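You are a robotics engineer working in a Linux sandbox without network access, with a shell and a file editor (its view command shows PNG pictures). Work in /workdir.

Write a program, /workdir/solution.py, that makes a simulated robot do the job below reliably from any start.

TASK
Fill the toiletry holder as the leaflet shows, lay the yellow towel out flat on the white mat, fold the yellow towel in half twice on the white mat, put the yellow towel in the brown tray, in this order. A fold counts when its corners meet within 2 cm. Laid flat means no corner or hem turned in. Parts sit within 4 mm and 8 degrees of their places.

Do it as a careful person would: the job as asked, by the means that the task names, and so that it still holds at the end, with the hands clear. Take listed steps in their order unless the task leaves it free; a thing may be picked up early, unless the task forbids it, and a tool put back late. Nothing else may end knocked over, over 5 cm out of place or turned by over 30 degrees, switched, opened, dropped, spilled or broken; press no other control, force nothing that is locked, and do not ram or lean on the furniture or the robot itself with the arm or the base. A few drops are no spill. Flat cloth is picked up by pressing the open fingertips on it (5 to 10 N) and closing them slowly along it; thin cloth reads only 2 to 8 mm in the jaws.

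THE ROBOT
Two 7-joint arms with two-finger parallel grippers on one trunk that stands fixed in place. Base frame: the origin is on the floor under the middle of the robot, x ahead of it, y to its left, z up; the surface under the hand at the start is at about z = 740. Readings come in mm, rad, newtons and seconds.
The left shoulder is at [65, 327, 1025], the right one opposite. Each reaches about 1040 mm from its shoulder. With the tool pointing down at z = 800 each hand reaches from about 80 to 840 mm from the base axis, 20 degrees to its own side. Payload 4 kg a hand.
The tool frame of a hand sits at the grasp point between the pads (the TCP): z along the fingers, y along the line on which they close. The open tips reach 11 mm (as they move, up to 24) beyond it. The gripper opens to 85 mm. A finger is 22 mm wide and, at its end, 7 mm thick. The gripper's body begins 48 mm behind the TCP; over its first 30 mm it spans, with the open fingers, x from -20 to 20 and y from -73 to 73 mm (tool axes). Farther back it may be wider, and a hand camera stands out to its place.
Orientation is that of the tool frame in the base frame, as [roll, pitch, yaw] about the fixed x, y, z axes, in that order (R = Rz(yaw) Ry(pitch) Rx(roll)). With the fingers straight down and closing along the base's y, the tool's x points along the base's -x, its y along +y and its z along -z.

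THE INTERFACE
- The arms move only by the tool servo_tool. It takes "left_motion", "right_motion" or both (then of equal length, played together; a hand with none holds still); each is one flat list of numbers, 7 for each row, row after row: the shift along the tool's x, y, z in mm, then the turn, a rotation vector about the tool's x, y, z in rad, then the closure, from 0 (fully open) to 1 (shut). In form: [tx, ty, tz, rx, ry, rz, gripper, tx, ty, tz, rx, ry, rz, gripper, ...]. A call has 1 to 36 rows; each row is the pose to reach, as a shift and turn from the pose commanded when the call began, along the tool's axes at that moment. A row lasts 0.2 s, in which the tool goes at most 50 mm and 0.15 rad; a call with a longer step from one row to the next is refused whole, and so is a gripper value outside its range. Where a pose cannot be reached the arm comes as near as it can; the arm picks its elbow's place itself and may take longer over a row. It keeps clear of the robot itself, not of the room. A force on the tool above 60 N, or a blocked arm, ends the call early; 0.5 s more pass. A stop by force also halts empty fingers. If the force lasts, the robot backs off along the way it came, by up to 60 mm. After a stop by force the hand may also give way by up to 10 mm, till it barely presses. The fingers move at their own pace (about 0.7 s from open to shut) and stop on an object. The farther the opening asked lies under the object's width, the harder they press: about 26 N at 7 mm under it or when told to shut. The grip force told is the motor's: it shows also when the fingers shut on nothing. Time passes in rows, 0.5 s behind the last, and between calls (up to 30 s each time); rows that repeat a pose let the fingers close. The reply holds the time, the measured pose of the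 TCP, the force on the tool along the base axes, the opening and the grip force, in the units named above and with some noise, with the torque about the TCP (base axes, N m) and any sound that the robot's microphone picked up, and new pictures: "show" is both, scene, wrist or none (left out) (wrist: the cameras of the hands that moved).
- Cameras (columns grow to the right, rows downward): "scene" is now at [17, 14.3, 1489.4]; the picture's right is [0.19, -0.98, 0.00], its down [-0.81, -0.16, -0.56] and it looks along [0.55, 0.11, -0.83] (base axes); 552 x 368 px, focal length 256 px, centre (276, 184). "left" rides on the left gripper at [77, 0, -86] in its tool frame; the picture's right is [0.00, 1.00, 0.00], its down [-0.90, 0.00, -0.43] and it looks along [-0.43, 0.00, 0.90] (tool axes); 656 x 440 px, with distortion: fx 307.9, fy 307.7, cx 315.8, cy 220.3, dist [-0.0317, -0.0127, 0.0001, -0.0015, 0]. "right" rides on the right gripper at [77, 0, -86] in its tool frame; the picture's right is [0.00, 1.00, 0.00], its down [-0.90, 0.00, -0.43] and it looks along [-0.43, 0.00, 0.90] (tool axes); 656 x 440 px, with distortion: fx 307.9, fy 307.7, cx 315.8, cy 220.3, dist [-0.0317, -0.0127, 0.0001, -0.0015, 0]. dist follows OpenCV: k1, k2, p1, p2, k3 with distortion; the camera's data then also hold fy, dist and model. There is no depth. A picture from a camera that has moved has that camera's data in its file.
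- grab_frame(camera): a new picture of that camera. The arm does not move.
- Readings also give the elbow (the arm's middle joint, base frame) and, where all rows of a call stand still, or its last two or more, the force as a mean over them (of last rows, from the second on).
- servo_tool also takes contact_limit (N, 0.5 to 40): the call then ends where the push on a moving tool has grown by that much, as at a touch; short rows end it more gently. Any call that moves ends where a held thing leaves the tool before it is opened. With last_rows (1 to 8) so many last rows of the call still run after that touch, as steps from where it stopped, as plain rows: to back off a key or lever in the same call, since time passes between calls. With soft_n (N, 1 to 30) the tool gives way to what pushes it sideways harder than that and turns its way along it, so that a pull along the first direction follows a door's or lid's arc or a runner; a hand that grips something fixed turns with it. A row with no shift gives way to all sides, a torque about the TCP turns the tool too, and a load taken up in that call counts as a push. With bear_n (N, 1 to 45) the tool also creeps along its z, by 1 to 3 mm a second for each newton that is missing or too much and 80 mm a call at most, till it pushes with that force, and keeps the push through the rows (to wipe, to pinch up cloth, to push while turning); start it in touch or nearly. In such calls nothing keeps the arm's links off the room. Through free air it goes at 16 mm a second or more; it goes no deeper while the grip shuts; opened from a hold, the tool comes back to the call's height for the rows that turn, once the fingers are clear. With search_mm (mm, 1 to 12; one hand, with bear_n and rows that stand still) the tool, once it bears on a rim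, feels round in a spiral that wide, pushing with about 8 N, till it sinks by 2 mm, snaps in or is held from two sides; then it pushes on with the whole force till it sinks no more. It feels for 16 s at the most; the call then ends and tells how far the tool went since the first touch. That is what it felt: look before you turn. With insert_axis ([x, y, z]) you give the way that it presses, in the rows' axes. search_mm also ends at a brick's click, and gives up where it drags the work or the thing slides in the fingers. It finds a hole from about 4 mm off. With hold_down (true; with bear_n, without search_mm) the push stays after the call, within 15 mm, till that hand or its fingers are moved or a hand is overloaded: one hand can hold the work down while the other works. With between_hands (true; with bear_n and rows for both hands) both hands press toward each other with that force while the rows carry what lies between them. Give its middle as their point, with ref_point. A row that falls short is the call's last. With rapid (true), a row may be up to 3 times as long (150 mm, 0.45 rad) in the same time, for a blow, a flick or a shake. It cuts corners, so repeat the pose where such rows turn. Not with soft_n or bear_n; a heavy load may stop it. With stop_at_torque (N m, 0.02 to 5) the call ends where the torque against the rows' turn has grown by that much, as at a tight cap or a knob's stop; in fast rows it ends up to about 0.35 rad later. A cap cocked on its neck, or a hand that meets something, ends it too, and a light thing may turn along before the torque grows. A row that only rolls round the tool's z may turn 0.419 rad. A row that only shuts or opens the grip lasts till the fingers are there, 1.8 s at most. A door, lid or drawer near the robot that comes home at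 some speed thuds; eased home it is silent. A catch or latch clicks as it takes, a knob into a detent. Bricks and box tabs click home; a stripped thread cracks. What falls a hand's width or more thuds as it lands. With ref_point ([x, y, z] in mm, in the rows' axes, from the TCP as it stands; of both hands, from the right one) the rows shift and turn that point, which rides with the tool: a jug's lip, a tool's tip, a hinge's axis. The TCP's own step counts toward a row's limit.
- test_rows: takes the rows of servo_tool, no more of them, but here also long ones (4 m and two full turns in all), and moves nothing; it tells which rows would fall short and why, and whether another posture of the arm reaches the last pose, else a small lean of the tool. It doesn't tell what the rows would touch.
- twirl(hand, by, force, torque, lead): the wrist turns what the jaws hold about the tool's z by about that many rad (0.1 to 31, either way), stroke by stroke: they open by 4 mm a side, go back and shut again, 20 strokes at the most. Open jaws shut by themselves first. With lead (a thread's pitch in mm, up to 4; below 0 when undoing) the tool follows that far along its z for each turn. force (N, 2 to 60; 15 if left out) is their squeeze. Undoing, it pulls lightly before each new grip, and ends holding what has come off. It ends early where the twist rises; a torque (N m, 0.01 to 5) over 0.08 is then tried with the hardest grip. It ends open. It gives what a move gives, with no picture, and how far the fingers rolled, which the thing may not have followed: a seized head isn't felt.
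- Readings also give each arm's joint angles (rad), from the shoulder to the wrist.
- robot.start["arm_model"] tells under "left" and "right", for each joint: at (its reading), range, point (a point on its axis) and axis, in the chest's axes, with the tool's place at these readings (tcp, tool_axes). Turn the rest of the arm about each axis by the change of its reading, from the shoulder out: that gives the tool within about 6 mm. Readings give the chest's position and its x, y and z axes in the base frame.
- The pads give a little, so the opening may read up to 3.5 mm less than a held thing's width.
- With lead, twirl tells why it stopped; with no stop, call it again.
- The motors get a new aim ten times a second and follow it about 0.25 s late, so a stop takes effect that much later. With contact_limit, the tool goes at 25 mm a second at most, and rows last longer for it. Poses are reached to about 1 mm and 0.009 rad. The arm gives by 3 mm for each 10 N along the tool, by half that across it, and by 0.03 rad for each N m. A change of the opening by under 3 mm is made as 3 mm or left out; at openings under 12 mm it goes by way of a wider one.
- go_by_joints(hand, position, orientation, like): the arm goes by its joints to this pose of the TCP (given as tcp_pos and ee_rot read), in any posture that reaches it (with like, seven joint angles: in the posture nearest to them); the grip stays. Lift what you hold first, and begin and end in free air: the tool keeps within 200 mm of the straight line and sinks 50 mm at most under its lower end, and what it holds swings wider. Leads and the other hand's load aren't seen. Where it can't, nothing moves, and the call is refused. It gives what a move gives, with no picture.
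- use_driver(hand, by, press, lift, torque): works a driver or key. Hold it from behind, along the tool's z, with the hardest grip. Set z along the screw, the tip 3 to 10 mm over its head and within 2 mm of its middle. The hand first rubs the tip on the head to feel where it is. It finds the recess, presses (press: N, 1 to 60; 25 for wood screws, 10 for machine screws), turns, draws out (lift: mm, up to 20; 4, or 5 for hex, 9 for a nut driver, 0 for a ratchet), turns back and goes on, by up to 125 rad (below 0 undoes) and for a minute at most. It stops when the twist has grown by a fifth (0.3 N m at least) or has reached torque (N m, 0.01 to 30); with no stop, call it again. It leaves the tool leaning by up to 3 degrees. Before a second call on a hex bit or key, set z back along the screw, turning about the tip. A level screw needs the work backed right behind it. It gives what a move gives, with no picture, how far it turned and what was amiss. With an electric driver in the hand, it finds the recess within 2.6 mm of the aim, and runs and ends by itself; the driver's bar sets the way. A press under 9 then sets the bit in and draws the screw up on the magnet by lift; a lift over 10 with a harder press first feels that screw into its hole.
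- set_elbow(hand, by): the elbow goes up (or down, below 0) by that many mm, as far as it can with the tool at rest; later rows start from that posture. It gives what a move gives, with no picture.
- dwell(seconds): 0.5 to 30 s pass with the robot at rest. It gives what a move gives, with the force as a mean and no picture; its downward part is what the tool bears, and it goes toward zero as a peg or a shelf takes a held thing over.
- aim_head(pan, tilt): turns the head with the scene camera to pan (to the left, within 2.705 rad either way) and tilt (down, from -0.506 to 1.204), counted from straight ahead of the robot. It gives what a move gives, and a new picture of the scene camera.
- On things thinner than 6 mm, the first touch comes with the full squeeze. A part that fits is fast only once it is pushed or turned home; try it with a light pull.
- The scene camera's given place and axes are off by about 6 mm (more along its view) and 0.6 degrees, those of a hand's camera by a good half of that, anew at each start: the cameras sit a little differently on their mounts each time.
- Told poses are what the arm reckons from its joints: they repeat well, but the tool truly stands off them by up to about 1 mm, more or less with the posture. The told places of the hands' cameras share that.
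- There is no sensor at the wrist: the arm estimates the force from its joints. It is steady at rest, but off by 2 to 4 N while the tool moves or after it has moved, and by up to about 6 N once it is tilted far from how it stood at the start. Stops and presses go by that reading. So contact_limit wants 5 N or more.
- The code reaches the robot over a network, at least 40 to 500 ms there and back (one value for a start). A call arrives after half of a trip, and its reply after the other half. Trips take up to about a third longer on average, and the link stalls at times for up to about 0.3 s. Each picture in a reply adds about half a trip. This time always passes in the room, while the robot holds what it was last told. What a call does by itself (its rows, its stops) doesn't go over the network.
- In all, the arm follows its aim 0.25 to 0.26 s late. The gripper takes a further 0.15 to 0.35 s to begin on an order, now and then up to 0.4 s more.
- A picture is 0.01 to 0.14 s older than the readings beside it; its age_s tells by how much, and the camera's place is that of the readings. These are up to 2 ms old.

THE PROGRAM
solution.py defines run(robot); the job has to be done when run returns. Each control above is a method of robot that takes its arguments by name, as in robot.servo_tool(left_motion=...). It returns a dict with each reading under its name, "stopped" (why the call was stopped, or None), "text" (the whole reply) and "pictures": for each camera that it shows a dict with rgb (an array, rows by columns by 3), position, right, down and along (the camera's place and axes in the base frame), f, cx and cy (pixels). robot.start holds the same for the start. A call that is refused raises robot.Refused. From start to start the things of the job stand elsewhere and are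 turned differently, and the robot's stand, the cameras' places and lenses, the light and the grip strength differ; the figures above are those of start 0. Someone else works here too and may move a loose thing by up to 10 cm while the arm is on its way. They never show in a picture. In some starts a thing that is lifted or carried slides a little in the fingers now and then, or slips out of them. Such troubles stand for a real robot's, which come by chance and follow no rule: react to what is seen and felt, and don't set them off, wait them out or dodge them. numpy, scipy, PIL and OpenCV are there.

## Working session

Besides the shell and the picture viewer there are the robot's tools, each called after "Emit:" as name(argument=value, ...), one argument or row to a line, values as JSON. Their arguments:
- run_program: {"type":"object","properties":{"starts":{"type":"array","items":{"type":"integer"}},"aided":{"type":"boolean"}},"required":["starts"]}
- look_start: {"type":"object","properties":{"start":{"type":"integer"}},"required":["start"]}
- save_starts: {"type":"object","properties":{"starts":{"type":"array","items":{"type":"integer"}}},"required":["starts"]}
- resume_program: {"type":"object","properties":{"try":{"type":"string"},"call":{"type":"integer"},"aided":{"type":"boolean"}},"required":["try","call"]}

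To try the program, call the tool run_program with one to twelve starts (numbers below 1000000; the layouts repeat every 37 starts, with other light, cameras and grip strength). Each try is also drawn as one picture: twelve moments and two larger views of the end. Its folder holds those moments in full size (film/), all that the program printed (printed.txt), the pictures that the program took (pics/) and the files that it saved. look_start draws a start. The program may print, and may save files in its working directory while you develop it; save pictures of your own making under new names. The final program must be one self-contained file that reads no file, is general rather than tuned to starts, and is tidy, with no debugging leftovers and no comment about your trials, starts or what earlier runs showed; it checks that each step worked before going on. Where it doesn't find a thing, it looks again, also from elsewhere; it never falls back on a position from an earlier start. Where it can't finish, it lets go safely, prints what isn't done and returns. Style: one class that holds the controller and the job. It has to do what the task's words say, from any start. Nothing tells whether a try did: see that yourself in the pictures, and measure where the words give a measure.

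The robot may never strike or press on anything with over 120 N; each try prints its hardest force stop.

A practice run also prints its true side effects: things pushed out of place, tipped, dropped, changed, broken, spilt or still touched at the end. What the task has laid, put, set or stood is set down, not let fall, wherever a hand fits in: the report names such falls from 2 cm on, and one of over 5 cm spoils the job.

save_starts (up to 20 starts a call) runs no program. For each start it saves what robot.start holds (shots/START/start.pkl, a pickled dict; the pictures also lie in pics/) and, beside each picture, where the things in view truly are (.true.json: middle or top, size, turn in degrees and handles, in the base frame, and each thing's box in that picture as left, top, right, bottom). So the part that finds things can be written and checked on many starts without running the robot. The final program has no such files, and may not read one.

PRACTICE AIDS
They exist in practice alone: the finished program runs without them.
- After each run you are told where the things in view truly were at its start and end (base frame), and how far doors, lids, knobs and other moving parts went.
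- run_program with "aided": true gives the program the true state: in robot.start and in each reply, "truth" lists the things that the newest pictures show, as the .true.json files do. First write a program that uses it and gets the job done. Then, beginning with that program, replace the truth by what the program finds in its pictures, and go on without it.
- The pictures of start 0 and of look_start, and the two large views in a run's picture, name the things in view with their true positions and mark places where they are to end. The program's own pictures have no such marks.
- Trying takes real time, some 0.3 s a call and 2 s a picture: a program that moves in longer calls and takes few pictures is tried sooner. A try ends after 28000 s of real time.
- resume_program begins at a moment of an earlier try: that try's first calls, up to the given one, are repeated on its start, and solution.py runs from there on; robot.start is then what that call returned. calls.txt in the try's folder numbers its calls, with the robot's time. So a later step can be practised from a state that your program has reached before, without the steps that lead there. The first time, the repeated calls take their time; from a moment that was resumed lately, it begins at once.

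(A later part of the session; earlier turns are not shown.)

```bash
cd /workdir && cat src/c_vision.py
```

```text
    # ---------------------------------------------------------------- cameras

    def look(self, camera):
        reply = self.robot.grab_frame(camera=camera)
        self.state.update(reply)
        return self.view_of(camera, reply["pictures"][camera])

    def view_of(self, camera, picture):
        """A picture in white light, with its camera's data."""
        dist = picture.get("dist")
        view = {"camera": camera, "origin": np.array(picture["position"], float),
                "axes": np.array([picture[k] for k in ("right", "down", "along")], float).T,
                "focal": np.array([picture["f"], picture.get("fy") or picture["f"]], float),
                "centre": np.array([picture["cx"], picture["cy"]], float),
                "dist": np.zeros(5) if dist is None else np.array(dist, float)}
        rgb = cv2.GaussianBlur(np.asarray(picture["rgb"], np.float32) / 255, (0, 0), 0.6)
        if camera not in self.gain:
            table = self.from_above(view, rgb, (650, 50), 600, TABLE, 8).reshape(-1, 3)
            table = table[table[:, 1] > 0.24]
            redness = table[:, 0] / table[:, 1]
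            self.gain[camera] = TABLE_RGB / np.median(table[redness < np.percentile(redness, 8) + 0.05], axis=0)
        view["rgb"] = (rgb * self.gain[camera]).astype(np.float32)
        view["hsv"] = cv2.cvtColor(view["rgb"], cv2.COLOR_RGB2HSV)
        return view

    def lens(self, view, mount=None):
        """The camera's place and axes, corrected for how it sits on its mount."""
        mount = self.mount[view["camera"]] if mount is None else mount
        return view["origin"] + view["axes"] @ mount[:3], view["axes"] @ turn(mount[3:])

    def project(self, view, points, mount=None):
        origin, axes = self.lens(view, mount)
        local = (points - origin) @ axes
        x, y = np.moveaxis(local[..., :2] / np.maximum(local[..., 2:], 1e-3), -1, 0).clip(-1.6, 1.6)
        k1, k2, p1, p2, k3 = view["dist"]
        r = np.minimum(x * x + y * y, 2.0)
        radial = 1 + r * (k1 + r * (k2 + r * k3))
        return view["centre"] + view["focal"] * np.stack(
            [x * radial + 2 * p1 * x * y + p2 * (r + 2 * x * x), y * radial + p1 * (r + 2 * y * y) + 2 * p2 * x * y], -1)

    def onto(self, view, pixel, z):
        """Where the ray through a pixel meets the level z."""
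        origin, axes = self.lens(view)
        flat = ((np.asarray(pixel, float) - view["centre"]) / view["focal"]).reshape(1, 1, 2)
        ray = axes @ np.append(cv2.undistortPoints(flat, np.eye(3), view["dist"]), 1)
        return origin + ray * (z - origin[2]) / min(ray[2], -1e-3)

    @staticmethod
    def sample(image, pixels, outside=0.0):
        return cv2.remap(np.asarray(image, np.float32), pixels.astype(np.float32), None, cv2.INTER_LINEAR,
                         borderMode=cv2.BORDER_CONSTANT, borderValue=(outside,) * 3)

    def from_above(self, view, image, middle, half, z, scale, outside=0.0):
        """The image laid on the level z; columns run along x and rows along y."""
        steps = np.arange(-round(half / scale), round(half / scale) + 1) * scale
        x, y = np.meshgrid(middle[0] + steps, middle[1] + steps)
        return self.sample(image, self.project(view, np.stack([x, y, np.full_like(x, z, float)], -1)), outside)

    @staticmethod
    def mask(view, name):
        hue, tolerance, pale, strong, dark = COLOURS[name]
        h, s, v = np.moveaxis(view["hsv"], -1, 0)
        mask = (abs(wrap(h - hue)) <= tolerance) & (s >= pale) & (s <= strong) & (v >= dark)
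        if name == "orange":
            mask |= (abs(h - 29) <= 4) & (s > 0.5) & (v >= dark)  # yellower where the light falls on it
        if name == "holder" and mask.any():
            mask &= v > 0.66 * np.percentile(v[mask], 80)  # its recesses are darker
        return mask

    @staticmethod
    def likeness(view, name):
        """An image that drops at the outline of the named thing."""
        rgb = view["rgb"]
        if name == "mat":
            return rgb[..., 0] / 2
        chroma = rgb.max(-1) - rgb.min(-1)
        off = np.radians(abs(wrap(view["hsv"][..., 0] - COLOURS[name][0])))
        if name in ("holder", "towel", "tray"):
            return chroma * np.cos(off)
        return np.maximum(chroma * (np.cos(off) - 1.5 * np.sin(off)), -0.02)

    # ---------------------------------------------------------------- finding rigid things

    @staticmethod
    def rests(name):
        """For each side that a thing can lie on, the upright one first, the turns that it can have."""
        half, full = range(0, 180, 10), range(0, 360, 12)
        sides = {"soap": [((0, 0, 0), half), ((90, 0, 0), half), ((0, 90, 0), half)],
                 "holder": [((0, 0, 0), range(0, 360, 4))], "tray": [((0, 0, 0), range(-45, 45, 4))],
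                 "mat": [((0, 0, 0), range(-12, 13, 3))]}.get(name, [((0, 0, 0), [0]), ((0, 90, 0), full)])
        return [[turn(yaw * UP) @ turn(side) for yaw in yaws] for side, yaws in sides]

    @staticmethod
    def recess(name):
        """The rim of a part's recess, in the holder's frame."""
        if name == "soap":
            rim = np.array([[26, 11, 0], [-26, 11, 0], [-26, -11, 0], [26, -11, 0]])
        else:
            rim = ring(17, 0)
        return rim + [*LEAFLET[name], HOLDER_SIZE[2] / 2]

    def spot(self, view, name, rests, near, within):
        """The place and turn at which the thing's silhouette best covers its colour, or None."""
        mask = self.mask(view, name)
        blobs = cv2.morphologyEx(mask.astype(np.uint8), cv2.MORPH_CLOSE, np.ones((5, 5)))
        _, _, stats, middles = cv2.connectedComponentsWithStats(blobs)
        hidden = (view["hsv"][..., 2] < 0.22) & (view["hsv"][..., 1] < 0.25)
        for other in LEAFLET:
            hidden |= self.mask(view, other)
        evidence = np.where(hidden & ~mask, 0.3, mask)
        cloud = np.vstack(self.shapes[name])
        size = np.linalg.norm(cloud, axis=1).max()
        origin = self.lens(view)[0]
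        best, tried = (0.3, None), 0
        for i in np.argsort(-stats[1:, cv2.CC_STAT_AREA])[:12] + 1:
            guess = self.onto(view, middles[i], TABLE + min(cloud[:, 2].max(), 40))
            area = stats[i, cv2.CC_STAT_AREA] * (np.linalg.norm(guess - origin) / view["focal"][0]) ** 2
            astray = near is not None and np.linalg.norm(guess[:2] - near[:2]) > within
            if astray or not (280 < guess[0] < 1050 and abs(guess[1]) < 850) or area < 0.08 * size ** 2:
                continue
            scale = max(size / 45, 1.5)
            shown = self.from_above(view, evidence, guess, 3 * size, guess[2], scale, 0.3)
            for rest in rests:
                place = np.append(guess[:2], TABLE - (cloud @ rest.T)[:, 2].min())
                stencil = self.stencil(name, place, rest, origin, guess[2], scale, round(2 * size / scale))
                _, score, _, at = cv2.minMaxLoc(cv2.matchTemplate(shown, stencil, cv2.TM_CCORR))
                if score > best[0]:
                    shift = (np.array(at) - (len(shown) - len(stencil)) / 2) * scale
                    best = (score, {"place": place + [*shift, 0], "turn": rest, "score": score,
                                    "covered": score * np.sum(stencil > 0)})
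            tried += 1
            if tried == 4:
                break
        return best[1]

    def stencil(self, name, place, rest, origin, z, scale, half):
        """Weights for a thing's shadow on the level z, cast from the camera: plus inside, minus around."""
        def fill(points, value):
            rays = place + points @ rest.T - origin
            shadow = (origin + rays * (z - origin[2]) / rays[:, 2:])[:, :2]
            corners = np.round(((shadow - place[:2]) / scale + half) * 8).astype(np.int32)
            cv2.fillConvexPoly(inside, cv2.convexHull(corners), value, shift=3)

        inside = np.zeros((2 * half + 1, 2 * half + 1), np.uint8)
        for part in self.shapes[name]:
            fill(part[part[:, 2] > 0] if name == "holder" else part, 1)
        around = cv2.dilate(inside, np.ones((9, 9)))
        if name == "holder":
            for part in LEAFLET:
                fill(self.recess(part), 0)
        around -= inside
        if name in BOTTLES and rest[2, 2] < 0.7:
            fill(np.vstack([ring(16, -LABEL / 2), ring(16, LABEL / 2)]), 0)
        return (inside / max(inside.sum(), 1) - around / max(around.sum(), 1)).astype(np.float32)

    def outline(self, view, name, place, rest):
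        """Points of the thing, in its own frame, that lie on its outline, with the outline's outward normals."""
        def trace(cloud, sign=1):
            pixels = self.project(view, place + cloud @ rest.T)
            hull = cv2.convexHull(pixels.astype(np.float32), returnPoints=False).ravel()
            for a, b in zip(hull, np.roll(hull, -1)):
                side = pixels[b] - pixels[a]
                count = int(min(np.linalg.norm(side), 600) / 3) + 1
                for t in (np.arange(count) + 0.5) / count:
                    points.append(cloud[a] + t * (cloud[b] - cloud[a]))
                    normals.append(-sign * unit(across(side)))
            return pixels[hull].astype(np.float32)

        points, normals = [], []
        hulls = [trace(part) for part in self.shapes[name]]
        pixels = self.project(view, place + np.array(points) @ rest.T)
        keep = [all(cv2.pointPolygonTest(hull, tuple(p), True) < 0.5 for hull in hulls) for p in pixels]
        if name == "holder":
            for part in LEAFLET:
                if part not in self.filled:
                    trace(self.recess(part), -1)
        points, normals = np.array(points), np.array(normals)
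        keep = np.append(keep, np.ones(len(points) - len(keep), bool))
        if name in BOTTLES:  # the glossy foot of a standing bottle mirrors the table
            keep &= points[:, 2] > -30 if rest[2, 2] > 0.7 else abs(points[:, 2]) > LABEL / 2
        keep &= ~self.hidden(view, name, place + points @ rest.T)
        return points[keep], normals[keep]

    def hidden(self, view, name, points):
        """Which points lie outside the picture, behind the fingers, or behind a part other than the named one."""
        pixels, origin = self.project(view, points), self.lens(view)[0]
        _, saturation, value = self.sample(view["hsv"], pixels[None])[0].T
        hidden = (value < 0.2) | ((value < 0.34) & (saturation < 0.15))
        for other, part in self.seen.items():
            if other in LEAFLET and other != name:
                cloud = part["place"] + np.vstack(self.shapes[other]) @ part["turn"].T
                hull = cv2.convexHull(self.project(view, cloud).astype(np.float32))
                behind = np.linalg.norm(points - origin, axis=1) > np.linalg.norm(part["place"] - origin) - 15
                hidden[behind] |= np.array([cv2.pointPolygonTest(hull, tuple(p), True) > -2 for p in pixels[behind]], bool)
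        return hidden

    def edges(self, view, name, pixels, normals, reach):
        """For each pixel: how far along its normal the thing's edge lies, and how clear it is (0 to 1)."""
        steps = np.arange(-reach - 1, reach + 1.1, 0.5)
        rays = pixels[:, None] + steps[:, None] * normals[:, None]
        profile = self.sample(self.likeness(view, name), rays, np.nan)
        drop = np.nan_to_num(profile[:, :-4] - profile[:, 4:])
        rows, k = np.arange(len(drop)), drop[:, 1:-1].argmax(1) + 1
        before, peak, after = drop[rows, k - 1], drop[rows, k], drop[rows, k + 1]
        offset = steps[k + 2] + np.clip(0.25 * (after - before) / np.maximum(2 * peak - before - after, 1e-6), -0.5, 0.5)
        within = self.sample(self.mask(view, name), (pixels + (offset - 3)[:, None] * normals)[None])[0] > 0.5
        beyond = self.sample(view["hsv"], (pixels + (offset + 3)[:, None] * normals)[None])[0]
        finger = (beyond[:, 2] < 0.27) & (beyond[:, 1] < 0.18)
        clear = within & ~finger & (peak >= np.maximum(before, after)) & (peak > 0.015)
        return offset, clear * np.minimum(peak / 0.06, 1)

    def fit(self, views, name, thing, loose=(20, 20, 0.3, 0.1, 0.1, 10), reaches=(7, 4, 2.5, 2.5), axes=np.eye(3),
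            calibrate=False):
        """Lay the thing's outline on the edges in the views.

        loose tells how far it may shift along and turn about the axes. With calibrate, the camera's
        seat on its mount is fitted too.
        """
        camera = views[0]["camera"]
        spread = np.array([*loose, 0.5] + ([3, 3, 5, 0.4, 0.4, 0.4] if calibrate else []), float)

        def unpack(x):
            change = x * spread
            return (thing["place"] + axes @ change[:3], turn(axes @ change[3:6]) @ thing["turn"], change[6],
                    change[7:] if calibrate else None)

        def gaps(x):
            place, rest, swell, mount = unpack(x)
            return np.concatenate([
                weight * (((self.project(view, place + points @ rest.T, mount) - goal) * normals).sum(1) + swell)
                for view, points, normals, goal, weight in marks])

        def misfit(x):
            gap = gaps(x)
            return np.append(2.5 * x, np.sign(gap) * tolerance * np.sqrt(np.log1p((gap / tolerance) ** 2)))

        x = np.zeros(len(spread))
        x[7:] = self.mount[camera][:len(x) - 7] / spread[7:]
        for reach in reaches:
            place, rest = unpack(x)[:2]
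            marks, total, tolerance = [], 0, max(reach / 3, 0.8)
            for view in views:
                points, normals = self.outline(view, name, place, rest)
                if len(points):
                    pixels = self.project(view, place + points @ rest.T)
                    offset, weight = self.edges(view, name, pixels, normals, reach)
                    goal, good = pixels + offset[:, None] * normals, weight > 0
                    marks.append((view, points[good], normals[good], goal[good], weight[good]))
                    total += len(points)
            if total < 8:
                return dict(thing, support=0)
            x = least_squares(misfit, x, max_nfev=15).x
            if calibrate:
                self.mount[camera] = unpack(x)[3]
        place, rest = unpack(x)[:2]
        return dict(thing, place=place, turn=rest, support=(abs(gaps(x)) < 1).sum() / total)

    def grounded(self, name, thing):
        """The thing with its lowest point on the table."""
        lowest = (np.vstack(self.shapes[name]) @ thing["turn"].T)[:, 2].min()
        return dict(thing, place=np.append(thing["place"][:2], TABLE - lowest))

    def find(self, view, name, near=None, within=170):
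        """The thing's place and turn as one view shows them, or None."""
        options = []
        for side, rests in enumerate(self.rests(name)):
            guess = self.spot(view, name, rests, near, within)
            if guess is None:
                continue
            thing = self.fit([view], name, guess)
            if name in LEAFLET and near is not None and thing["support"] < 0.5 and guess["score"] > 0.55:
                propped = self.fit([view], name, guess, (20, 20, 20, 10, 10, 10), (12, 7, 4, 2.5))
                if propped["support"] > thing["support"] + 0.25:
                    thing = propped
            options.append(dict(thing, merit=thing["score"] + thing["support"] - 0.2 * (side > 0)))
        return max((thing for thing in options if thing["merit"] > 0.75), default=None,
                   key=lambda thing: thing["merit"] + 0.5 * np.log(thing["covered"]))
```

```bash
cd /workdir && cat src/d_holder.py src/e_sight.py src/z_run.py
```

```text
    # ---------------------------------------------------------------- looking around

    def make_room(self, hand):
        """Park the other hand."""
        other = HANDS[hand == "left"]
        side = 1 if other == "left" else -1
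        park = np.array([430, 480 * side, 1030, 90 * side, 0, 0, self.opening[other]], float)
        if np.linalg.norm(self.pose(other)[:3] - park[:3]) > 20:
            self.travel(other, park)

    def search(self, names):
        """Look over the table from one place after another until all the named things are seen."""
        for name in names:
            self.seen.pop(name, None)
        for hand, x, y, yaw in (("left", 560, 460, 90), ("left", 520, 600, 60), ("left", 600, 280, 90),
                                ("left", 430, 380, 0), ("left", 700, 450, 20), ("left", 560, 120, 45),
                                ("left", 480, 720, 90), ("right", 560, -150, -60), ("right", 560, -420, -60)):
            self.make_room(hand)
            self.travel(hand, self.within_reach(hand, np.array([x, y, 1090, yaw, 0, 0, self.opening[hand]], float)))
            view = self.look(hand)
            for name in names:
                known = self.seen.get(name, {"merit": 1.05})["merit"]
                thing = known < 1.5 and self.find(view, name)
                if thing and thing["merit"] > known:
                    self.seen[name] = thing
            if all(name in self.seen for name in names):
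                return
        raise Setback("not found: " + ", ".join(name for name in names if name not in self.seen))

    def inspect(self, name, stance):
        """Look at a thing from right above it, following it if it has been moved. Returns the view."""
        for _ in range(5):
            if name not in self.seen:
                self.search([name])
            place = self.seen[name]["place"]
            pose = stance(self.seen[name])
            self.travel("left", self.within_reach("left", self.changed(
                self.over("left", place, 1010, pose[3], pose[4:6]), opening=pose[6])))
            view = self.look("left")
            thing = self.find(view, name, place)
            if thing is None:
                del self.seen[name]
                continue
            self.seen[name] = thing
            if np.linalg.norm(thing["place"][:2] - place[:2]) < 30:
                return view
        raise Setback(f"lost sight of the {name}")

    def calibrate(self, hand, name):
        """Learn how a hand's camera sits, and just where a thing is, by rolling the hand above it."""
        for _ in range(3):
            if name not in self.seen:
                self.search([name])
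            self.make_room(hand)
            place = self.seen.pop(name)["place"]
            views = []
            for roll in (-90, 0, 90):
                yaw = bearing(place - SHOULDER[hand]) + roll
                self.travel(hand, self.within_reach(hand, np.array([*place[:2], 880, yaw, 0, 0, FULL_OPENING])), 880)
                views.append(self.look(hand))
            sights = [sight for sight in (self.find(view, name, place) for view in views) if sight]
            if len(sights) > 1:
                self.seen[name] = thing = sights[-1]
                if np.ptp([sight["place"] for sight in sights], axis=0).max() < 25:
                    for reaches in ((20, 12, 6), (6, 3, 2.5)):
                        thing = self.fit(views, name, self.grounded(name, thing), (20, 20, 0.1, 1, 1, 10), reaches,
                                         calibrate=True)
                    if thing["support"] > 0.6:
                        self.seen[name] = thing
                        return
                    self.mount[hand] = np.zeros(6)
        raise Setback(f"could not measure the {name}")

    # ---------------------------------------------------------------- filling the holder

    def track_holder(self, view):
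        """Update the holder's place, and that of the parts in it. Tells whether it stands where it was expected."""
        holder = self.fit([view], "holder", self.seen["holder"], (3, 3, 0.1, 0.05, 0.05, 2), (5, 3, 2.5))
        if holder["support"] > 0.55:
            self.seen["holder"] = holder
            self.seen.update({name: self.seat(name) for name in self.filled})
        return holder["support"] > 0.55

    def view_holder(self):
        """Look at the holder from high above, following it if it has been moved. Returns the view."""
        for _ in range(4):
            place = self.seen["holder"]["place"]
            self.travel("left", self.within_reach("left", self.over("left", place, 1080, 90)))
            view = self.look("left")
            if self.track_holder(view):
                return view
            for name in self.filled:
                self.seen.pop(name, None)
            holder = self.find(view, "holder", place, 220)
            if holder is None:
                self.search(["holder"])
                holder = self.seen["holder"]
            else:
                holder = self.fit([view], "holder", holder, (5, 5, 1, 1, 1, 3), (4, 2.5))
            self.seen["holder"] = self.grounded("holder", holder)
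            self.seen.update({name: self.seat(name) for name in self.filled})
        raise Setback("the holder does not stay in place")

    def seat(self, name, height=-RECESS_DEPTH, roll=0):
        """A part's place and turn when its foot is this high above the rim of its recess."""
        holder = self.seen["holder"]
        middle = HOLDER_SIZE[2] / 2 + height + self.shapes[name][-1][:, 2].max()
        return {"place": holder["place"] + holder["turn"] @ [*LEAFLET[name], middle], "roll": roll,
                "turn": holder["turn"] @ turn(roll * UP)}

    def is_seated(self, view, name):
        seat = self.seat(name)
        part = self.fit([view], name, seat, (4, 4, 1, 2, 2, 4))
        return part["support"] > 0.35 and np.linalg.norm(part["place"] - seat["place"]) < 5

    @staticmethod
    def stands(thing):
        return thing["turn"][2, 2] > 0.7

    def merit(self, pose, name):
        """How well the left hand can stand at a pose and rise from it; 0 is as good as need be."""
        reach = min(self.slack("left", self.changed(pose, lift * UP)) for lift in (0, 110))
        return min(reach, 0) * 20 + min(reach - 15, 0) * 0.1 + min(self.clearance(pose, [name]) - 6, 0)

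    def grips(self, name, thing):
        """Poses that take a part, the handiest first: by its top if it stands, from its top's side if it lies."""
        place, axis = thing["place"], thing["turn"][:, 2]
        opening = 42
        if not self.stands(thing):
            body = self.shapes[name][0] @ thing["turn"].T
            opening = np.ptp(body @ unit(np.cross(axis, UP))) + 24
            floor = max(place[2] - min(np.ptp(body[:, 2]) / 2, 25), TABLE)
            options = [(np.append(place[:2] + 4 * heading(top), floor + 4 + abs(lean) / 5 + abs(aside) / 3),
                        top + skew + side, -lean * heading(top + skew) + aside * heading(top + skew + 90))
                       for skew in (0, -22, 22) for aside in (0, -12, 12)
                       for lean in (40, 30, 50, 15, 0, -20, -35, -50) for side in (0, 180)
                       for top in bearing(axis) + np.array([0, 180] if name == "soap" else [0])]
        elif name == "soap":
            ends = [heading(bearing(thing["turn"][:, 0]) + end) for end in (0, 180)]
            options = [(place + [*(-10 * end), 8], bearing(end), lean * end)
                       for lean in (12, 20, 4, 28, -12, 36, -20, -28, -36) for end in ends]
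        else:
            outward = unit((place - SHOULDER["left"])[:2])
            options = [(place + 25 * UP, yaw, (0, 0)) for yaw in (90, 120, -90)] + [
                (place + 28 * UP, bearing(outward), lean * outward) for lean in (20, 26, 32, 38, 44)]
        return [self.pose_at("left", tips, frame([0, 0, 0, yaw, *lean]), opening) for tips, yaw, lean in options]

    def carried(self, held, goal):
        """The hand's pose that brings a held part to a goal."""
        change = goal["turn"] @ held["turn"].T
        grip = held["grip"]
        return self.pose_at("left", goal["place"] + change @ (grip[:3] - held["place"]), change @ frame(grip), grip[6])

    def resting_places(self, name, thing):
        """Ways to leave a part on a free spot of the mat: upright, or else lying with its top toward the arm."""
        others = [other["place"][:2] for key, other in self.seen.items() if key not in (name, "mat")]
        spots = [self.seen["mat"]["place"][:2] + [x, y] for x in (0, -60, 50) for y in (0, -80)]
        spot = max(spots, key=lambda spot: min(min(np.linalg.norm(spot - other) for other in others), 260))
        turns = [(turn(roll * UP), 0) for roll in range(0, 360, 20)]
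        if name == "soap" and not self.stands(thing):
            turns += [(upright @ turn((180, 0, 0)), 0) for upright, _ in turns]
        if not self.stands(thing):
            home = bearing(SHOULDER["left"][:2] - spot) - bearing(thing["turn"][:, 2])
            turns += [(turn((home + off) * UP) @ thing["turn"], 25 + abs(off) / 10) for off in range(-90, 91, 30)]
        return [{"turn": rest, "cost": cost,
                 "place": self.grounded(name, {"place": spot, "turn": rest})["place"] + MAT_SIZE[2] * UP}
                for rest, cost in turns]

    def destinations(self, name, thing):
        if not self.stands(thing):
            return self.resting_places(name, thing)
        return [self.seat(name, roll=roll) for roll in range(0, 360, 180 if name == "soap" else 20)]

    def best_goal(self, name, held, goals):
        """The goal to which the hand brings a held part best, and its merit."""
        def merit(goal):
            pose = self.changed(self.carried(held, goal), opening=held["width"] + 8)
            lean = np.linalg.norm(pose[4:6])
            backward = -pose[4:6] @ unit((pose[:3] - SHOULDER["left"])[:2])
            return (self.merit(pose, name) - goal.get("cost", 0) - abs(pose[3] - held["grip"][3]) / 200
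                    - max(backward - 25, 0) - 3 * max(lean - 65, 0))

        return max(((goal, merit(goal)) for goal in goals), key=lambda option: option[1])

    def best_grip(self, name, thing):
        best, goals = (None, -np.inf), self.destinations(name, thing)
        for rank, grip in enumerate(self.grips(name, thing)):
            merit = self.merit(grip, name) * 3 - 0.15 * min(rank, 50 + rank / 4)
            if merit > best[1]:
                merit += self.best_goal(name, dict(thing, grip=grip, width=grip[6] - 21), goals)[1]
                best = max(best, (grip, merit), key=lambda option: option[1])
        if best[1] < -150:
            raise Setback(f"the hand cannot get at the {name}")
        return best[0]

    def take(self, name):
        """Pick a part up and note how it sits in the hand."""
        above = self.inspect(name, lambda thing: self.best_grip(name, thing) if self.stands(thing)
                             else np.array([0, 0, 0, 90, 0, 0, FULL_OPENING]))
        thing = self.seen[name]
        grip = self.best_grip(name, thing)
        self.travel("left", self.changed(grip, 42 * UP), 860 if self.stands(thing) else 925)
        close = self.look("left")
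        check = self.fit([close], name, thing, (5, 5, 0.3, 0.1, 0.1, 5))
        if check["support"] < 0.3 or np.linalg.norm(check["place"] - thing["place"]) > 6:
            raise Setback(f"the {name} has moved")
        thing = self.fit([above, close], name, thing, (5, 5, 1, 0.1, 0.1, 5), (3, 2.5))
        grip = min(self.grips(name, thing), key=lambda pose: np.linalg.norm(pose - grip))
        self.move({"left": [self.changed(grip, 22 * UP)]}, step=5, rest=0, contact_limit=8)
        self.follow({"left": [grip]}, step=4, contact_limit=8)
        if self.pose("left")[2] > grip[2] + 6:
            raise Setback(f"something is in the way of the {name}")
        self.set_opening("left", 13)
        grip = self.pose("left")
        sideways = frame(grip)[:, 1]
        if not self.stands(thing):
            skew = wrap(bearing(sideways) - bearing(thing["turn"][:, 2]) - 90, 180)
        else:
            skew = wrap(bearing(sideways) - bearing(thing["turn"][:, 1]), 180) if name == "soap" else 0
        rest = turn(skew * UP) @ thing["turn"]
        pinched = self.shapes[name][-1 if self.stands(thing) else 0] @ rest.T
        if abs(self.width("left") - np.ptp(pinched[:, :2] @ unit(sideways[:2]))) > 6:
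            raise Setback(f"missed the {name}")
        self.held = {"name": name, "grip": grip, "width": self.width("left"), "turn": rest,
                     "place": thing["place"] + sideways * ((grip[:3] - thing["place"]) @ sideways)}
        view = self.look("left")
        points, normals = self.outline(view, name, self.held["place"], self.held["turn"])
        pixels = self.project(view, self.held["place"] + points @ self.held["turn"].T)
        offset, weight = self.edges(view, name, pixels, normals, 6)
        ends = (weight > 0.5) & (abs(normals[:, 1]) > 0.7) & (points[:, 2] > 20)
        self.held["marks"] = ((pixels + offset[:, None] * normals)[ends], normals[ends])

    def holds_part(self):
        return self.held is not None and self.width("left") > self.held["width"] - 5

    def check_hold(self, view):
        """Make sure that the part still sits in the fingers as it did when they closed."""
        held, now = self.held, self.pose("left")
        if not self.holds_part():
            raise Setback(f"the {held['name']} has slipped out")
        change = frame(now) @ frame(held["grip"]).T
        self.seen[held["name"]] = {"place": now[:3] + change @ (held["place"] - held["grip"][:3]),
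                                   "turn": change @ held["turn"]}
        if len(held["marks"][0]) > 4:
            offset, weight = self.edges(view, held["name"], *held["marks"], 16)
            if (weight > 0.5).sum() > 2 and np.median(abs(offset[weight > 0.5])) > 3:
                raise Setback(f"the {held['name']} has slid in the fingers")

    def insert(self):
        """Carry the held part to the holder and set it into its recess."""
        def pose(height):
            return self.carried(self.held, self.seat(name, height, roll))

        def is_in():
            return self.pose("left")[2] < pose(-RECESS_DEPTH / 2)[2]

        def in_line():
            view = self.look("left")
            self.check_hold(view)
            return self.track_holder(view)

        name = self.held["name"]
        for _ in range(4):
            roll = self.best_goal(name, self.held, self.destinations(name, self.held))[0]["roll"]
            self.travel("left", pose(85))
            if in_line():
                self.move({"left": [pose(22)]}, step=25)
                if in_line():
                    break
            del self.seen[name]
            self.view_holder()
        else:
            raise Setback("the holder does not stay in place")
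        self.follow({"left": [pose(5)]}, step=4, rest=2, contact_limit=8)
        self.follow({"left": [pose(-RECESS_DEPTH - 12)]}, step=2.5, rest=0, contact_limit=7)
        down = (frame(self.pose("left")).T @ -self.seen["holder"]["turn"][:, 2]).tolist()
        for feel in ({}, {"search_mm": 6}):
            if self.holds_part() and not is_in():
                self.play({"left": [self.pose("left")] * 12}, bear_n=10, insert_axis=down, **feel)
        if not is_in():
            raise Setback(f"the {name} does not go in")
        if self.pose("left")[2] > pose(3 - RECESS_DEPTH)[2]:
            self.follow({"left": [self.changed(self.pose("left"), -14 * UP)]}, step=2.5, rest=0, contact_limit=8)
        self.release_part()

    def release_part(self):
        self.set_opening("left", min(self.held["width"] + (8 if self.held["name"] == "soap" else 12), FULL_OPENING))
        self.held = None
        self.move({"left": [self.changed(self.pose("left"), z=885)]}, step=25)

    def set_down(self):
        """Set the held part down on the mat, upright if the grip allows."""
        name, now = self.held["name"], self.pose("left")
        self.move({"left": [self.within_reach("left", self.changed(now, z=max(now[2], 935)))]}, step=25)
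        goal = self.best_goal(name, self.held, self.resting_places(name, self.held))[0]
        pose = self.carried(self.held, goal)
        self.travel("left", self.changed(pose, 30 * UP), 935)
        self.follow({"left": [self.changed(pose, -8 * UP)]}, step=2.5, rest=0, contact_limit=6)
        self.release_part()
        self.seen[name] = goal

    def free_left_hand(self):
        """After a setback: set down what is still held, and rise."""
        if self.holds_part():
            try:
                return self.set_down()
            except Setback:
                if self.holds_part():
                    raise
        self.held = None
        self.set_opening("left", min(max(self.width("left") + 8, 42), FULL_OPENING))
        now = self.pose("left")
        self.move({"left": [self.within_reach("left", self.changed(now, z=max(now[2], 925)))]}, step=25)

    def place_part(self, name):
        for _ in range(10):
            try:
                self.take(name)
                if not self.stands(self.held):
                    self.set_down()
                    continue
                self.insert()
                self.seen[name] = self.seat(name)
                view = self.look("left")
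                if not self.track_holder(view):
                    view = self.view_holder()
            except Setback as setback:
                print(f"Trying again: {setback}.")
                self.free_left_hand()
                view = self.view_holder()
            if self.is_seated(view, name):
                self.filled.append(name)
                self.seen[name] = self.seat(name)
                return
        raise Setback(f"the {name} could not be put into the holder")

    def fill_holder(self):
        self.search(["holder", "mat", *LEAFLET])
        self.calibrate("left", "holder")
        for _ in range(3):
            for name in LEAFLET:
                if name not in self.filled:
                    self.place_part(name)
            view = self.view_holder()
            self.filled = [name for name in LEAFLET if self.is_seated(view, name)]
            if len(self.filled) == len(LEAFLET):
                return
        raise Setback("not all parts are in the holder")

    # ---------------------------------------------------------------- seeing the towel

    def silhouette(self, view, near):
        """The towel's outline on the table, counter-clockwise with a point each mm, or None if it is not in view."""
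        h, s, _ = np.moveaxis(view["hsv"], -1, 0)
        yellow = self.likeness(view, "towel") * (abs(wrap(h - COLOURS["towel"][0])) < 2 * COLOURS["towel"][1])
        core = self.mask(view, "towel") & (s > 0.38)
        if "holder" in self.seen:
            holder = self.seen["holder"]
            block = holder["place"] + rounded_box(np.add(HOLDER_SIZE, 8), 1, True) @ holder["turn"].T
            cover = np.zeros(core.shape, np.uint8)
            cv2.fillConvexPoly(cover, cv2.convexHull(self.project(view, block).round().astype(np.int32)), 1)
            yellow, core = yellow * (cover == 0), core & (cover == 0)
        half, level = 480, TABLE + 6
        yellow, core = (self.from_above(view, image, near, half, level, 1) for image in (yellow, core))
        _, labels, stats, middles = cv2.connectedComponentsWithStats(cv2.erode(np.uint8(core > 0.5), np.ones((7, 7))))
        weights = stats[1:, cv2.CC_STAT_AREA] * (np.linalg.norm(middles[1:] - half, axis=1) < 330)
        if not weights.size or weights.max() < 5000:
            return None
        core = labels == weights.argmax() + 1
        cloth = (yellow > 0.42 * np.median(yellow[core])) & (cv2.dilate(np.uint8(core), np.ones((31, 31))) > 0)
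        contours, _ = cv2.findContours(cv2.morphologyEx(np.uint8(cloth), cv2.MORPH_OPEN, np.ones((3, 3))),
                                       cv2.RETR_EXTERNAL, cv2.CHAIN_APPROX_NONE)
        contour = max(contours, key=cv2.contourArea)
        contour = contour[::1 if cv2.contourArea(contour, True) > 0 else -1, 0] + (np.array(near[:2]) - half)
        closed = gaussian_filter1d(contour, 1.5, axis=0, mode="wrap")[[*range(len(contour)), 0]]
        run = np.append(0, np.linalg.norm(np.diff(closed, axis=0), axis=1).cumsum())
        return np.array([np.interp(np.arange(run[-1]), run, coordinate) for coordinate in closed.T]).T

    @staticmethod
    def area(outline):
        return cv2.contourArea(outline.astype(np.float32))

    @staticmethod
    def box(outline):
        """The middle, axes and side lengths of the least rectangle round an outline; the first axis is nearest x."""
        angle = wrap(cv2.minAreaRect(outline.astype(np.float32))[2], 90)
        axes = np.array([heading(angle), heading(angle + 90)])
        local = outline @ axes.T
        return (local.min(0) + local.max(0)) / 2 @ axes, axes, np.ptp(local, axis=0)

    def corners(self, outline):
        """The corners of a squarish outline: near right, far right, far left, near left."""
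        axes = self.box(outline)[1]
        diagonals = np.array([[-1, -1], [1, -1], [1, 1], [-1, 1]]) @ axes
        return outline[(outline @ diagonals.T).argmax(0)] + 1.5 * diagonals

    @staticmethod
    def tips(outline):
        """The outline's pointed places, each with how far it is from a clean right angle."""
        def bend(arm):
            back, ahead = outline - np.roll(outline, arm, 0), np.roll(outline, -arm, 0) - outline
            return wrap(bearing(ahead.T) - bearing(back.T))

        sharp = bend(14)
        peaks = np.flatnonzero((sharp > 40) & (sharp == maximum_filter1d(sharp, 31, mode="wrap")))
        return peaks, (abs(sharp - 85) + abs(bend(40) - 88))[peaks] / 2
    # ---------------------------------------------------------------- the job

    def run(self):
        for hand in ("right", "left"):
            self.take_posture(hand)
        self.fill_holder()
        self.look("left")


def run(robot):
    Job(robot).run()
```

```bash
cd /workdir && cat dev/harness.py dev/x_all.py dev/off.py dev/t8.py dev/v.py; cat dev/e4.py; echo ------; cat dev/e3.py; echo -----; cat dev/e2.py
```

```text
# ======== development harness
import pickle, time, functools, traceback
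np.set_printoptions(precision=1, suppress=True, linewidth=250)
_log = open('log.txt', 'w')
def log(*a):
    print(*a, file=_log, flush=True)
def _short(x):
    if isinstance(x, dict):
        if 'hsv' in x: return '<%s %s>' % (x['camera'], x.get('n'))
        if 'place' in x and 'turn' in x: return '{%s yaw %.1f tilt %.1f %s}' % (x['place'], bearing(x['turn'][:, 0]), np.degrees(np.arccos(min(1, x['turn'][2, 2]))), ' '.join('%s %.2f' % (k, x[k]) for k in ('score', 'support') if k in x))
        return '{' + ', '.join('%s: %s' % (k, _short(v)) for k, v in x.items()) + '}'
    if isinstance(x, (list, tuple)): return '[' + ', '.join(_short(v) for v in x[:8]) + ']'
    if isinstance(x, np.ndarray): return str(x).replace('\n', '') if x.size < 17 else '<arr>'
    if isinstance(x, float): return '%.2f' % x
    return '<fn>' if callable(x) else str(x)
class Proxy:
    def __init__(s, r): s.r = r; s.start = r.start; s.Refused = r.Refused; s.n = 0; s.tape = []; s.truth = {}; s.t0 = time.time(); s.see(r.start)
    def see(s, rep):
        T = rep.get('truth', []); T = T['things'] if isinstance(T, dict) else T
        for t in T:
            if t['name'] == 'yellow towel' and s.truth.get(t['name']) != t: log('      TOWEL', np.array(t['own_corners']).astype(int).tolist(), t['lies_open'], t['top_z'])
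            elif t['name'] in s.truth and 'foot_top_z' in t and 'foot_top_z' in s.truth[t['name']] and s.truth[t['name']]['centre'] != t['centre']: log('      TRUE', t['name'], t['centre'], t['yaw'], t['tilt'])
            if t['name'] not in s.truth or 'centre' in t or 'centre' not in s.truth[t['name']]: s.truth[t['name']] = t
    def __getattr__(s, name):
        def f(**kw):
            rep = getattr(s.r, name)(**kw); s.n += 1
            hs = [h for h in HANDS if h + '_motion' in kw or kw.get('hand') == h]
            log(s.n, name[:5], {k: v for k, v in kw.items() if 'motion' not in k and k not in ('like', 'orientation', 'position')} or '', ' | '.join('%s n%d p%s F%s w%s g%s' % (h[0], len(kw.get(h + '_motion', [])) // 7, rep[h + '_tcp_pos'], rep[h + '_ft_force'], rep[h + '_gripper_width'], rep[h + '_grip_force']) for h in hs), (rep.get('stopped') or '')[:70].replace('stopped in ','').replace('the force on the tool changed by as much','touch'), rep.get('clock'), int(time.time() - s.t0))
            for l in rep['text'].split('\n'):
                if not l.startswith(('clock', 'left_', 'right_', 'left joints', 'right joints', 'chest', 'head', 'truth')) and l.strip() and l!='taken' and l!=rep.get('stopped'): log('    >', l[:260])
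            s.see(rep)
            return rep
        return f
def _trace(name):
    f = getattr(Job, name)
    def g(self, *a, **k):
        try: r = f(self, *a, **k)
        except Setback as e:
            log('  !', name, _short(a), e); raise
        log('  .', name, _short(a), '->', _short(r)); return r
    setattr(Job, name, g)
for _n in TRACE: _trace(_n)
_look = Job.look
def _look2(self, c):
    v = _look(self, c); v['n'] = self.robot.n; return v
Job.look = _look2
def run(robot):
    j = Job(Proxy(robot))
    try: main(j)
    except Exception: traceback.print_exc(file=_log); print(traceback.format_exc()[-120:])
    log('mount', {k: v.round(2).tolist() for k, v in j.mount.items()}); _log.flush()
TRACE=['find','fit','take','insert','best_grip','is_seated','track_holder','set_down']
def main(j): j.run()
import sys,glob,json,re,pickle,numpy as np,cv2
sys.path.insert(0,'/workdir/dev')
from cam import load
from pic import pics
exec(''.join(open(f).read() for f in sorted(glob.glob('/workdir/src/*.py'))))
np.set_printoptions(precision=1,suppress=True,linewidth=200)
class R:
    start=pickle.load(open('/workdir/shots/0/start.pkl','rb'))
    Refused=Exception
def truth(start):
    T={}
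    for f in glob.glob(f'/workdir/shots/{start%37}/pics/*.true.json')+glob.glob(f'/workdir/shots/{start%37}/*.true.json'):
        d=json.load(open(f)); d=d['things'] if isinstance(d,dict) else d
        for t in d: T.setdefault(t['name'],t)
    return T
exec(open('/workdir/dev/off.py').read())
from PIL import Image
def draw(j,v,near,half=230,extra=(),k=1.0):
    o=j.silhouette(v,near); im=(j.from_above(v,v['rgb'],near,half,746,1/k)*300).clip(0,255).astype(np.uint8)
    px=lambda p:tuple(((np.array(p)[:2]-near[:2]+half)*k).round().astype(int).tolist())
    txt=''
    if o is not None:
        for p in o[::3]: cv2.circle(im,px(p),0,(255,0,0),-1)
        pk,q=j.tips(o)
        for i in pk: cv2.circle(im,px(o[i]),4,(0,0,255),1)
        C=j.corners(o); txt='%.2f %s'%(j.area(o)/290**2,np.linalg.norm(C-np.roll(C,-1,0),axis=1).round().astype(int).tolist())
    for p in extra: cv2.drawMarker(im,px(p),(0,0,0),0,7)
    im=np.ascontiguousarray(im.transpose(1,0,2)[::-1,::-1]); n=im.shape[0]-1
    if o is not None:
        for i,qq in zip(pk,q): a,b=px(o[i]); cv2.putText(im,'%d'%qq,(n-b+4,n-a),0,0.4,(0,0,255))
    cv2.putText(im,txt,(4,14),0,0.45,(200,0,0)); return im
def sheet(ims,cols,out='/tmp/a.png'):
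    ims=list(ims)+[ims[0]*0]*(-len(ims)%cols)
    Image.fromarray(np.vstack([np.hstack(ims[i:i+cols]) for i in range(0,len(ims),cols)])).save(out)
if __name__=='__main__':
    ims=[]
    for s in (1,3,5):
        j=Job(R); j.view_of('right',load(f'/workdir/runs/027_start{s}/pics/005_right.png')); T=truth(s)['yellow towel']
        ims.append(draw(j,j.view_of('right',load(f'/workdir/runs/027_start{s}/pics/006_right.png')),np.array(T['centre']),extra=T['own_corners']))
    for f in ('011_start0/pics/031_right.png','013_start0/pics/043_right.png','014_start0/pics/052_right.png'):
        j=Job(R); j.view_of('right',load('/workdir/start0/pics/000_right.png')); ims.append(draw(j,j.view_of('right',load('/workdir/runs/'+f)),np.array([530,150])))
    sheet(ims,3)
import sys,numpy as np
from PIL import Image,ImageDraw
# usage: v.py out cols scale rot files...
out,cols,sc,rot=sys.argv[1],int(sys.argv[2]),float(sys.argv[3]),int(sys.argv[4])
ims=[]
for f in sys.argv[5:]:
    i=Image.open(f).convert('RGB')
    if rot and 'scene' not in f: i=i.rotate(rot)
    i=i.resize((int(i.width*sc),int(i.height*sc)),Image.BICUBIC); ImageDraw.Draw(i).text((3,3),'/'.join(f.split('/')[-3:]),fill=(255,0,0)); ims.append(i)
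w=max(i.width for i in ims);h=max(i.height for i in ims)
M=Image.new('RGB',(w*cols,h*((len(ims)+cols-1)//cols)))
for k,i in enumerate(ims): M.paste(i,((k%cols)*w,(k//cols)*h))
M.save(out)
def perp(v): return np.array([-v[1],v[0]])
def az(v): return np.degrees(np.arctan2(v[1],v[0]))
def valley(b,W,out,lean,w1=0):
    b.pic('scene'); C=corners(b)
    d=unit(C[2]+C[3]-C[0]-C[1]); v=perp(d); a=az(d); N=(C[0]+C[1])/2-72*v
    w=lambda s,z,t,g=None:w2(*(N+s*d),z,t,g,a,54,12)
    s0=W/2-out
    seq(b,[w(s0,800,lean,clos(W)),w(s0,748,lean)],hold=1)
    gather(b,['left','right'],W,w1,7)
    b.pic('scene'); b.pic('left')
    seq(b,[w(s0+5,775,lean),w(80,820,5),w(150,868,0)],step=20,hold=1)
    b.pic('scene'); b.pic('left')
    D=corners(b); L=((D[2]+D[3])/2-N)@d
    seq(b,[w(220,825,0),w(L-35,780,-5),w(L-25,765,-10)],step=20,hold=1)
    b.pic('scene'); b.pic('left')
    seq(b,[w(L-25,765,-10,clos(50))]*3+[w(L-25,800,-10),w(L-25,840,0)],hold=1)
    b.pic('left'); rel(b)
------
def gather(b,hs,w0,w1,force):
    T={}
    ws=np.linspace(w0,max(w1,13),int((w0-max(w1,13))/3.6)+1)[1:]
    for h in hs:
        p,R=b.pose(h)
        T[h]=[(p,R,clos(w0))]*3+[(p+[0,0,0.3*((i+1)%2)],R,clos(w)) for i,w in enumerate(ws)]+[(p+[0,0,0.3*(i%2)],R,clos(w1)) for i in range(3)]
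    return b.rows(T,bear_n=force)
def fold2(b,W,w1,off,drag,lean,half=52,ov=73,ap=13,force=10):
    b.pic('scene')
    C=corners(b)
    N=(C[0]+C[1])/2; F=(C[2]+C[3])/2; u=unit(F-N); a=np.degrees(np.arctan2(u[1],u[0])); v=np.array([-u[1],u[0]])
    M=(N+F)/2-ov*v+off*u
    seq(b,[w2(*M,830,0,clos(W),a,half,ap),w2(*M,744,0,clos(W),a,half,ap)],hold=1)
    gather(b,['left','right'],W,w1,force)
    b.pic('scene'); g=(corners(b)-C)@u
    print('## A,D',g[0].round(),-g[3].round(),'B,C',g[1].round(),-g[2].round())
    x0=490; y=M[1]
    w=lambda x,z,t,g=None:w2(x,y,z,t,g,0,half,ap)
    seq(b,[w(M[0],890,0)],step=30,hold=2)
    b.pic('scene')
    seq(b,[w(x0+125+drag,880,lean)],step=30,hold=2)
    b.pic('scene')
    seq(b,[w(x0+115+drag,850,lean),w(x0+90,830,lean),w(x0+60,805,lean*.6+12),w(x0+25,775,35),w(x0,760,30)],step=20,hold=0)
    seq(b,[w(x0,760,30,clos(40))]*2+[w(x0-30,770,25,clos(40)),w(x0-30,810,15,clos(50)),w(x0-10,880,0,clos(50))],hold=0)
    b.go(left=([500,400,1000],down(90)),right=([560,M[1]+60,900],down(-90)))
    b.pic('right'); rel(b)
-----
def perp(v): return np.array([-v[1],v[0]])
def az(v): return np.degrees(np.arctan2(v[1],v[0]))
def zig(b,H,d,W,tgt,low,zt,lean,yaw,ins=26,peak=5):
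    """H: hand->held corner xy + side inset vector; d: unit from held hem inward; tgt: hem centre goal; low(): hand->lower corner"""
    a=az(d)
    def pose(h,p,z,g=None,t=0,dd=None):
        dd=d if dd is None else dd
        return fit(h,[*p,z],az(dd)+yaw[h],lean[h]+t*dd,g)
    P={h:c+s+ins*d for h,(c,s) in H.items()}
    b.path(**{h:[pose(h,P[h],810,clos(W)),pose(h,P[h],zt-1)] for h in H},hold=0)
    C=corners(b)
    pinch2(b,['left','right'],W,n=int(W/4.5),force=9)
    b.pic('scene'); print('## gather',((corners(b)-C)@d).round())
    M=(P['left']+P['right'])/2; off={h:P[h]-M for h in H}
    def go(L,c,**kw): return b.path(**{h:[pose(h,c[h]+s*d,z,*r) for s,z,*r in L] for h in H},**kw)
    Lc=290-ins-W*0.3
    c={h:tgt+off[h] for h in H}
    go([(40,850),(60,950),(20,760+Lc),(-35,760+Lc)],c,step=30,hold=3)
    b.pic('scene')
    go([(-10,725+Lc),(35,700+Lc),(110,745+Lc-115)],c,step=20,hold=1)
    b.pic('scene'); b.pic('right')
    c={h:low(h)+H[h][1] for h in H}
    top=Lc-145
    zz=zt+(zt-742)
    go([(145+peak,zz+top+2),(105,zz+top-35),(ins+25,zz+25),(ins+W/2-14,zz+12),(ins+W/2-3,zz)],c,step=15,hold=0)
    b.pic('scene')
    n=8
    b.rows({h:[pose(h,c[h]+(ins+W/2-3)*d,zz,1.0)]*2+[pose(h,c[h]+(ins+W/2-3-(W+4)/2*i/n)*d,zz,clos(8+(W-2)*i/n)) for i in range(n+1)] for h in H},bear_n=5)
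    b.pic('scene')
    go([(ins-5,790),(ins,900)],c,hold=0)
    b.pic('right'); rel(b)
def zig1(b):
    b.pic('scene'); C=corners(b)
    u=unit(C[2]-C[1]); d=perp(u); X=np.array([15.,0])
    b.go(left=([420,100,860],down(0,X)),right=([660,20,860],down(0,X)))
    zig(b,dict(left=(C[1],18*u),right=(C[2],-9*u)),d,40,np.array([530,0.]),lambda h:corners(b)[0 if h=='left' else 3],746,dict(left=X,right=X),dict(left=-90,right=-90))
def zig2(b,W=60,ins=38):
    b.pic('scene'); C=corners(b)
    d=unit(C[2]+C[3]-C[0]-C[1]); v=perp(d); N=(C[0]+C[1])/2
    b.go(left=([440,200,900],down(90)),right=([440,-50,900],down(-90)))
    zig(b,dict(left=(N+143*v,-14*v),right=(N,14*v)),d,W,np.array([420,50.]),lambda h:(corners(b)[2]+corners(b)[3])/2+(143*v if h=='left' else 0),749,dict(left=-12*v,right=12*v),dict(left=90,right=-90),ins=ins,peak=8)
```

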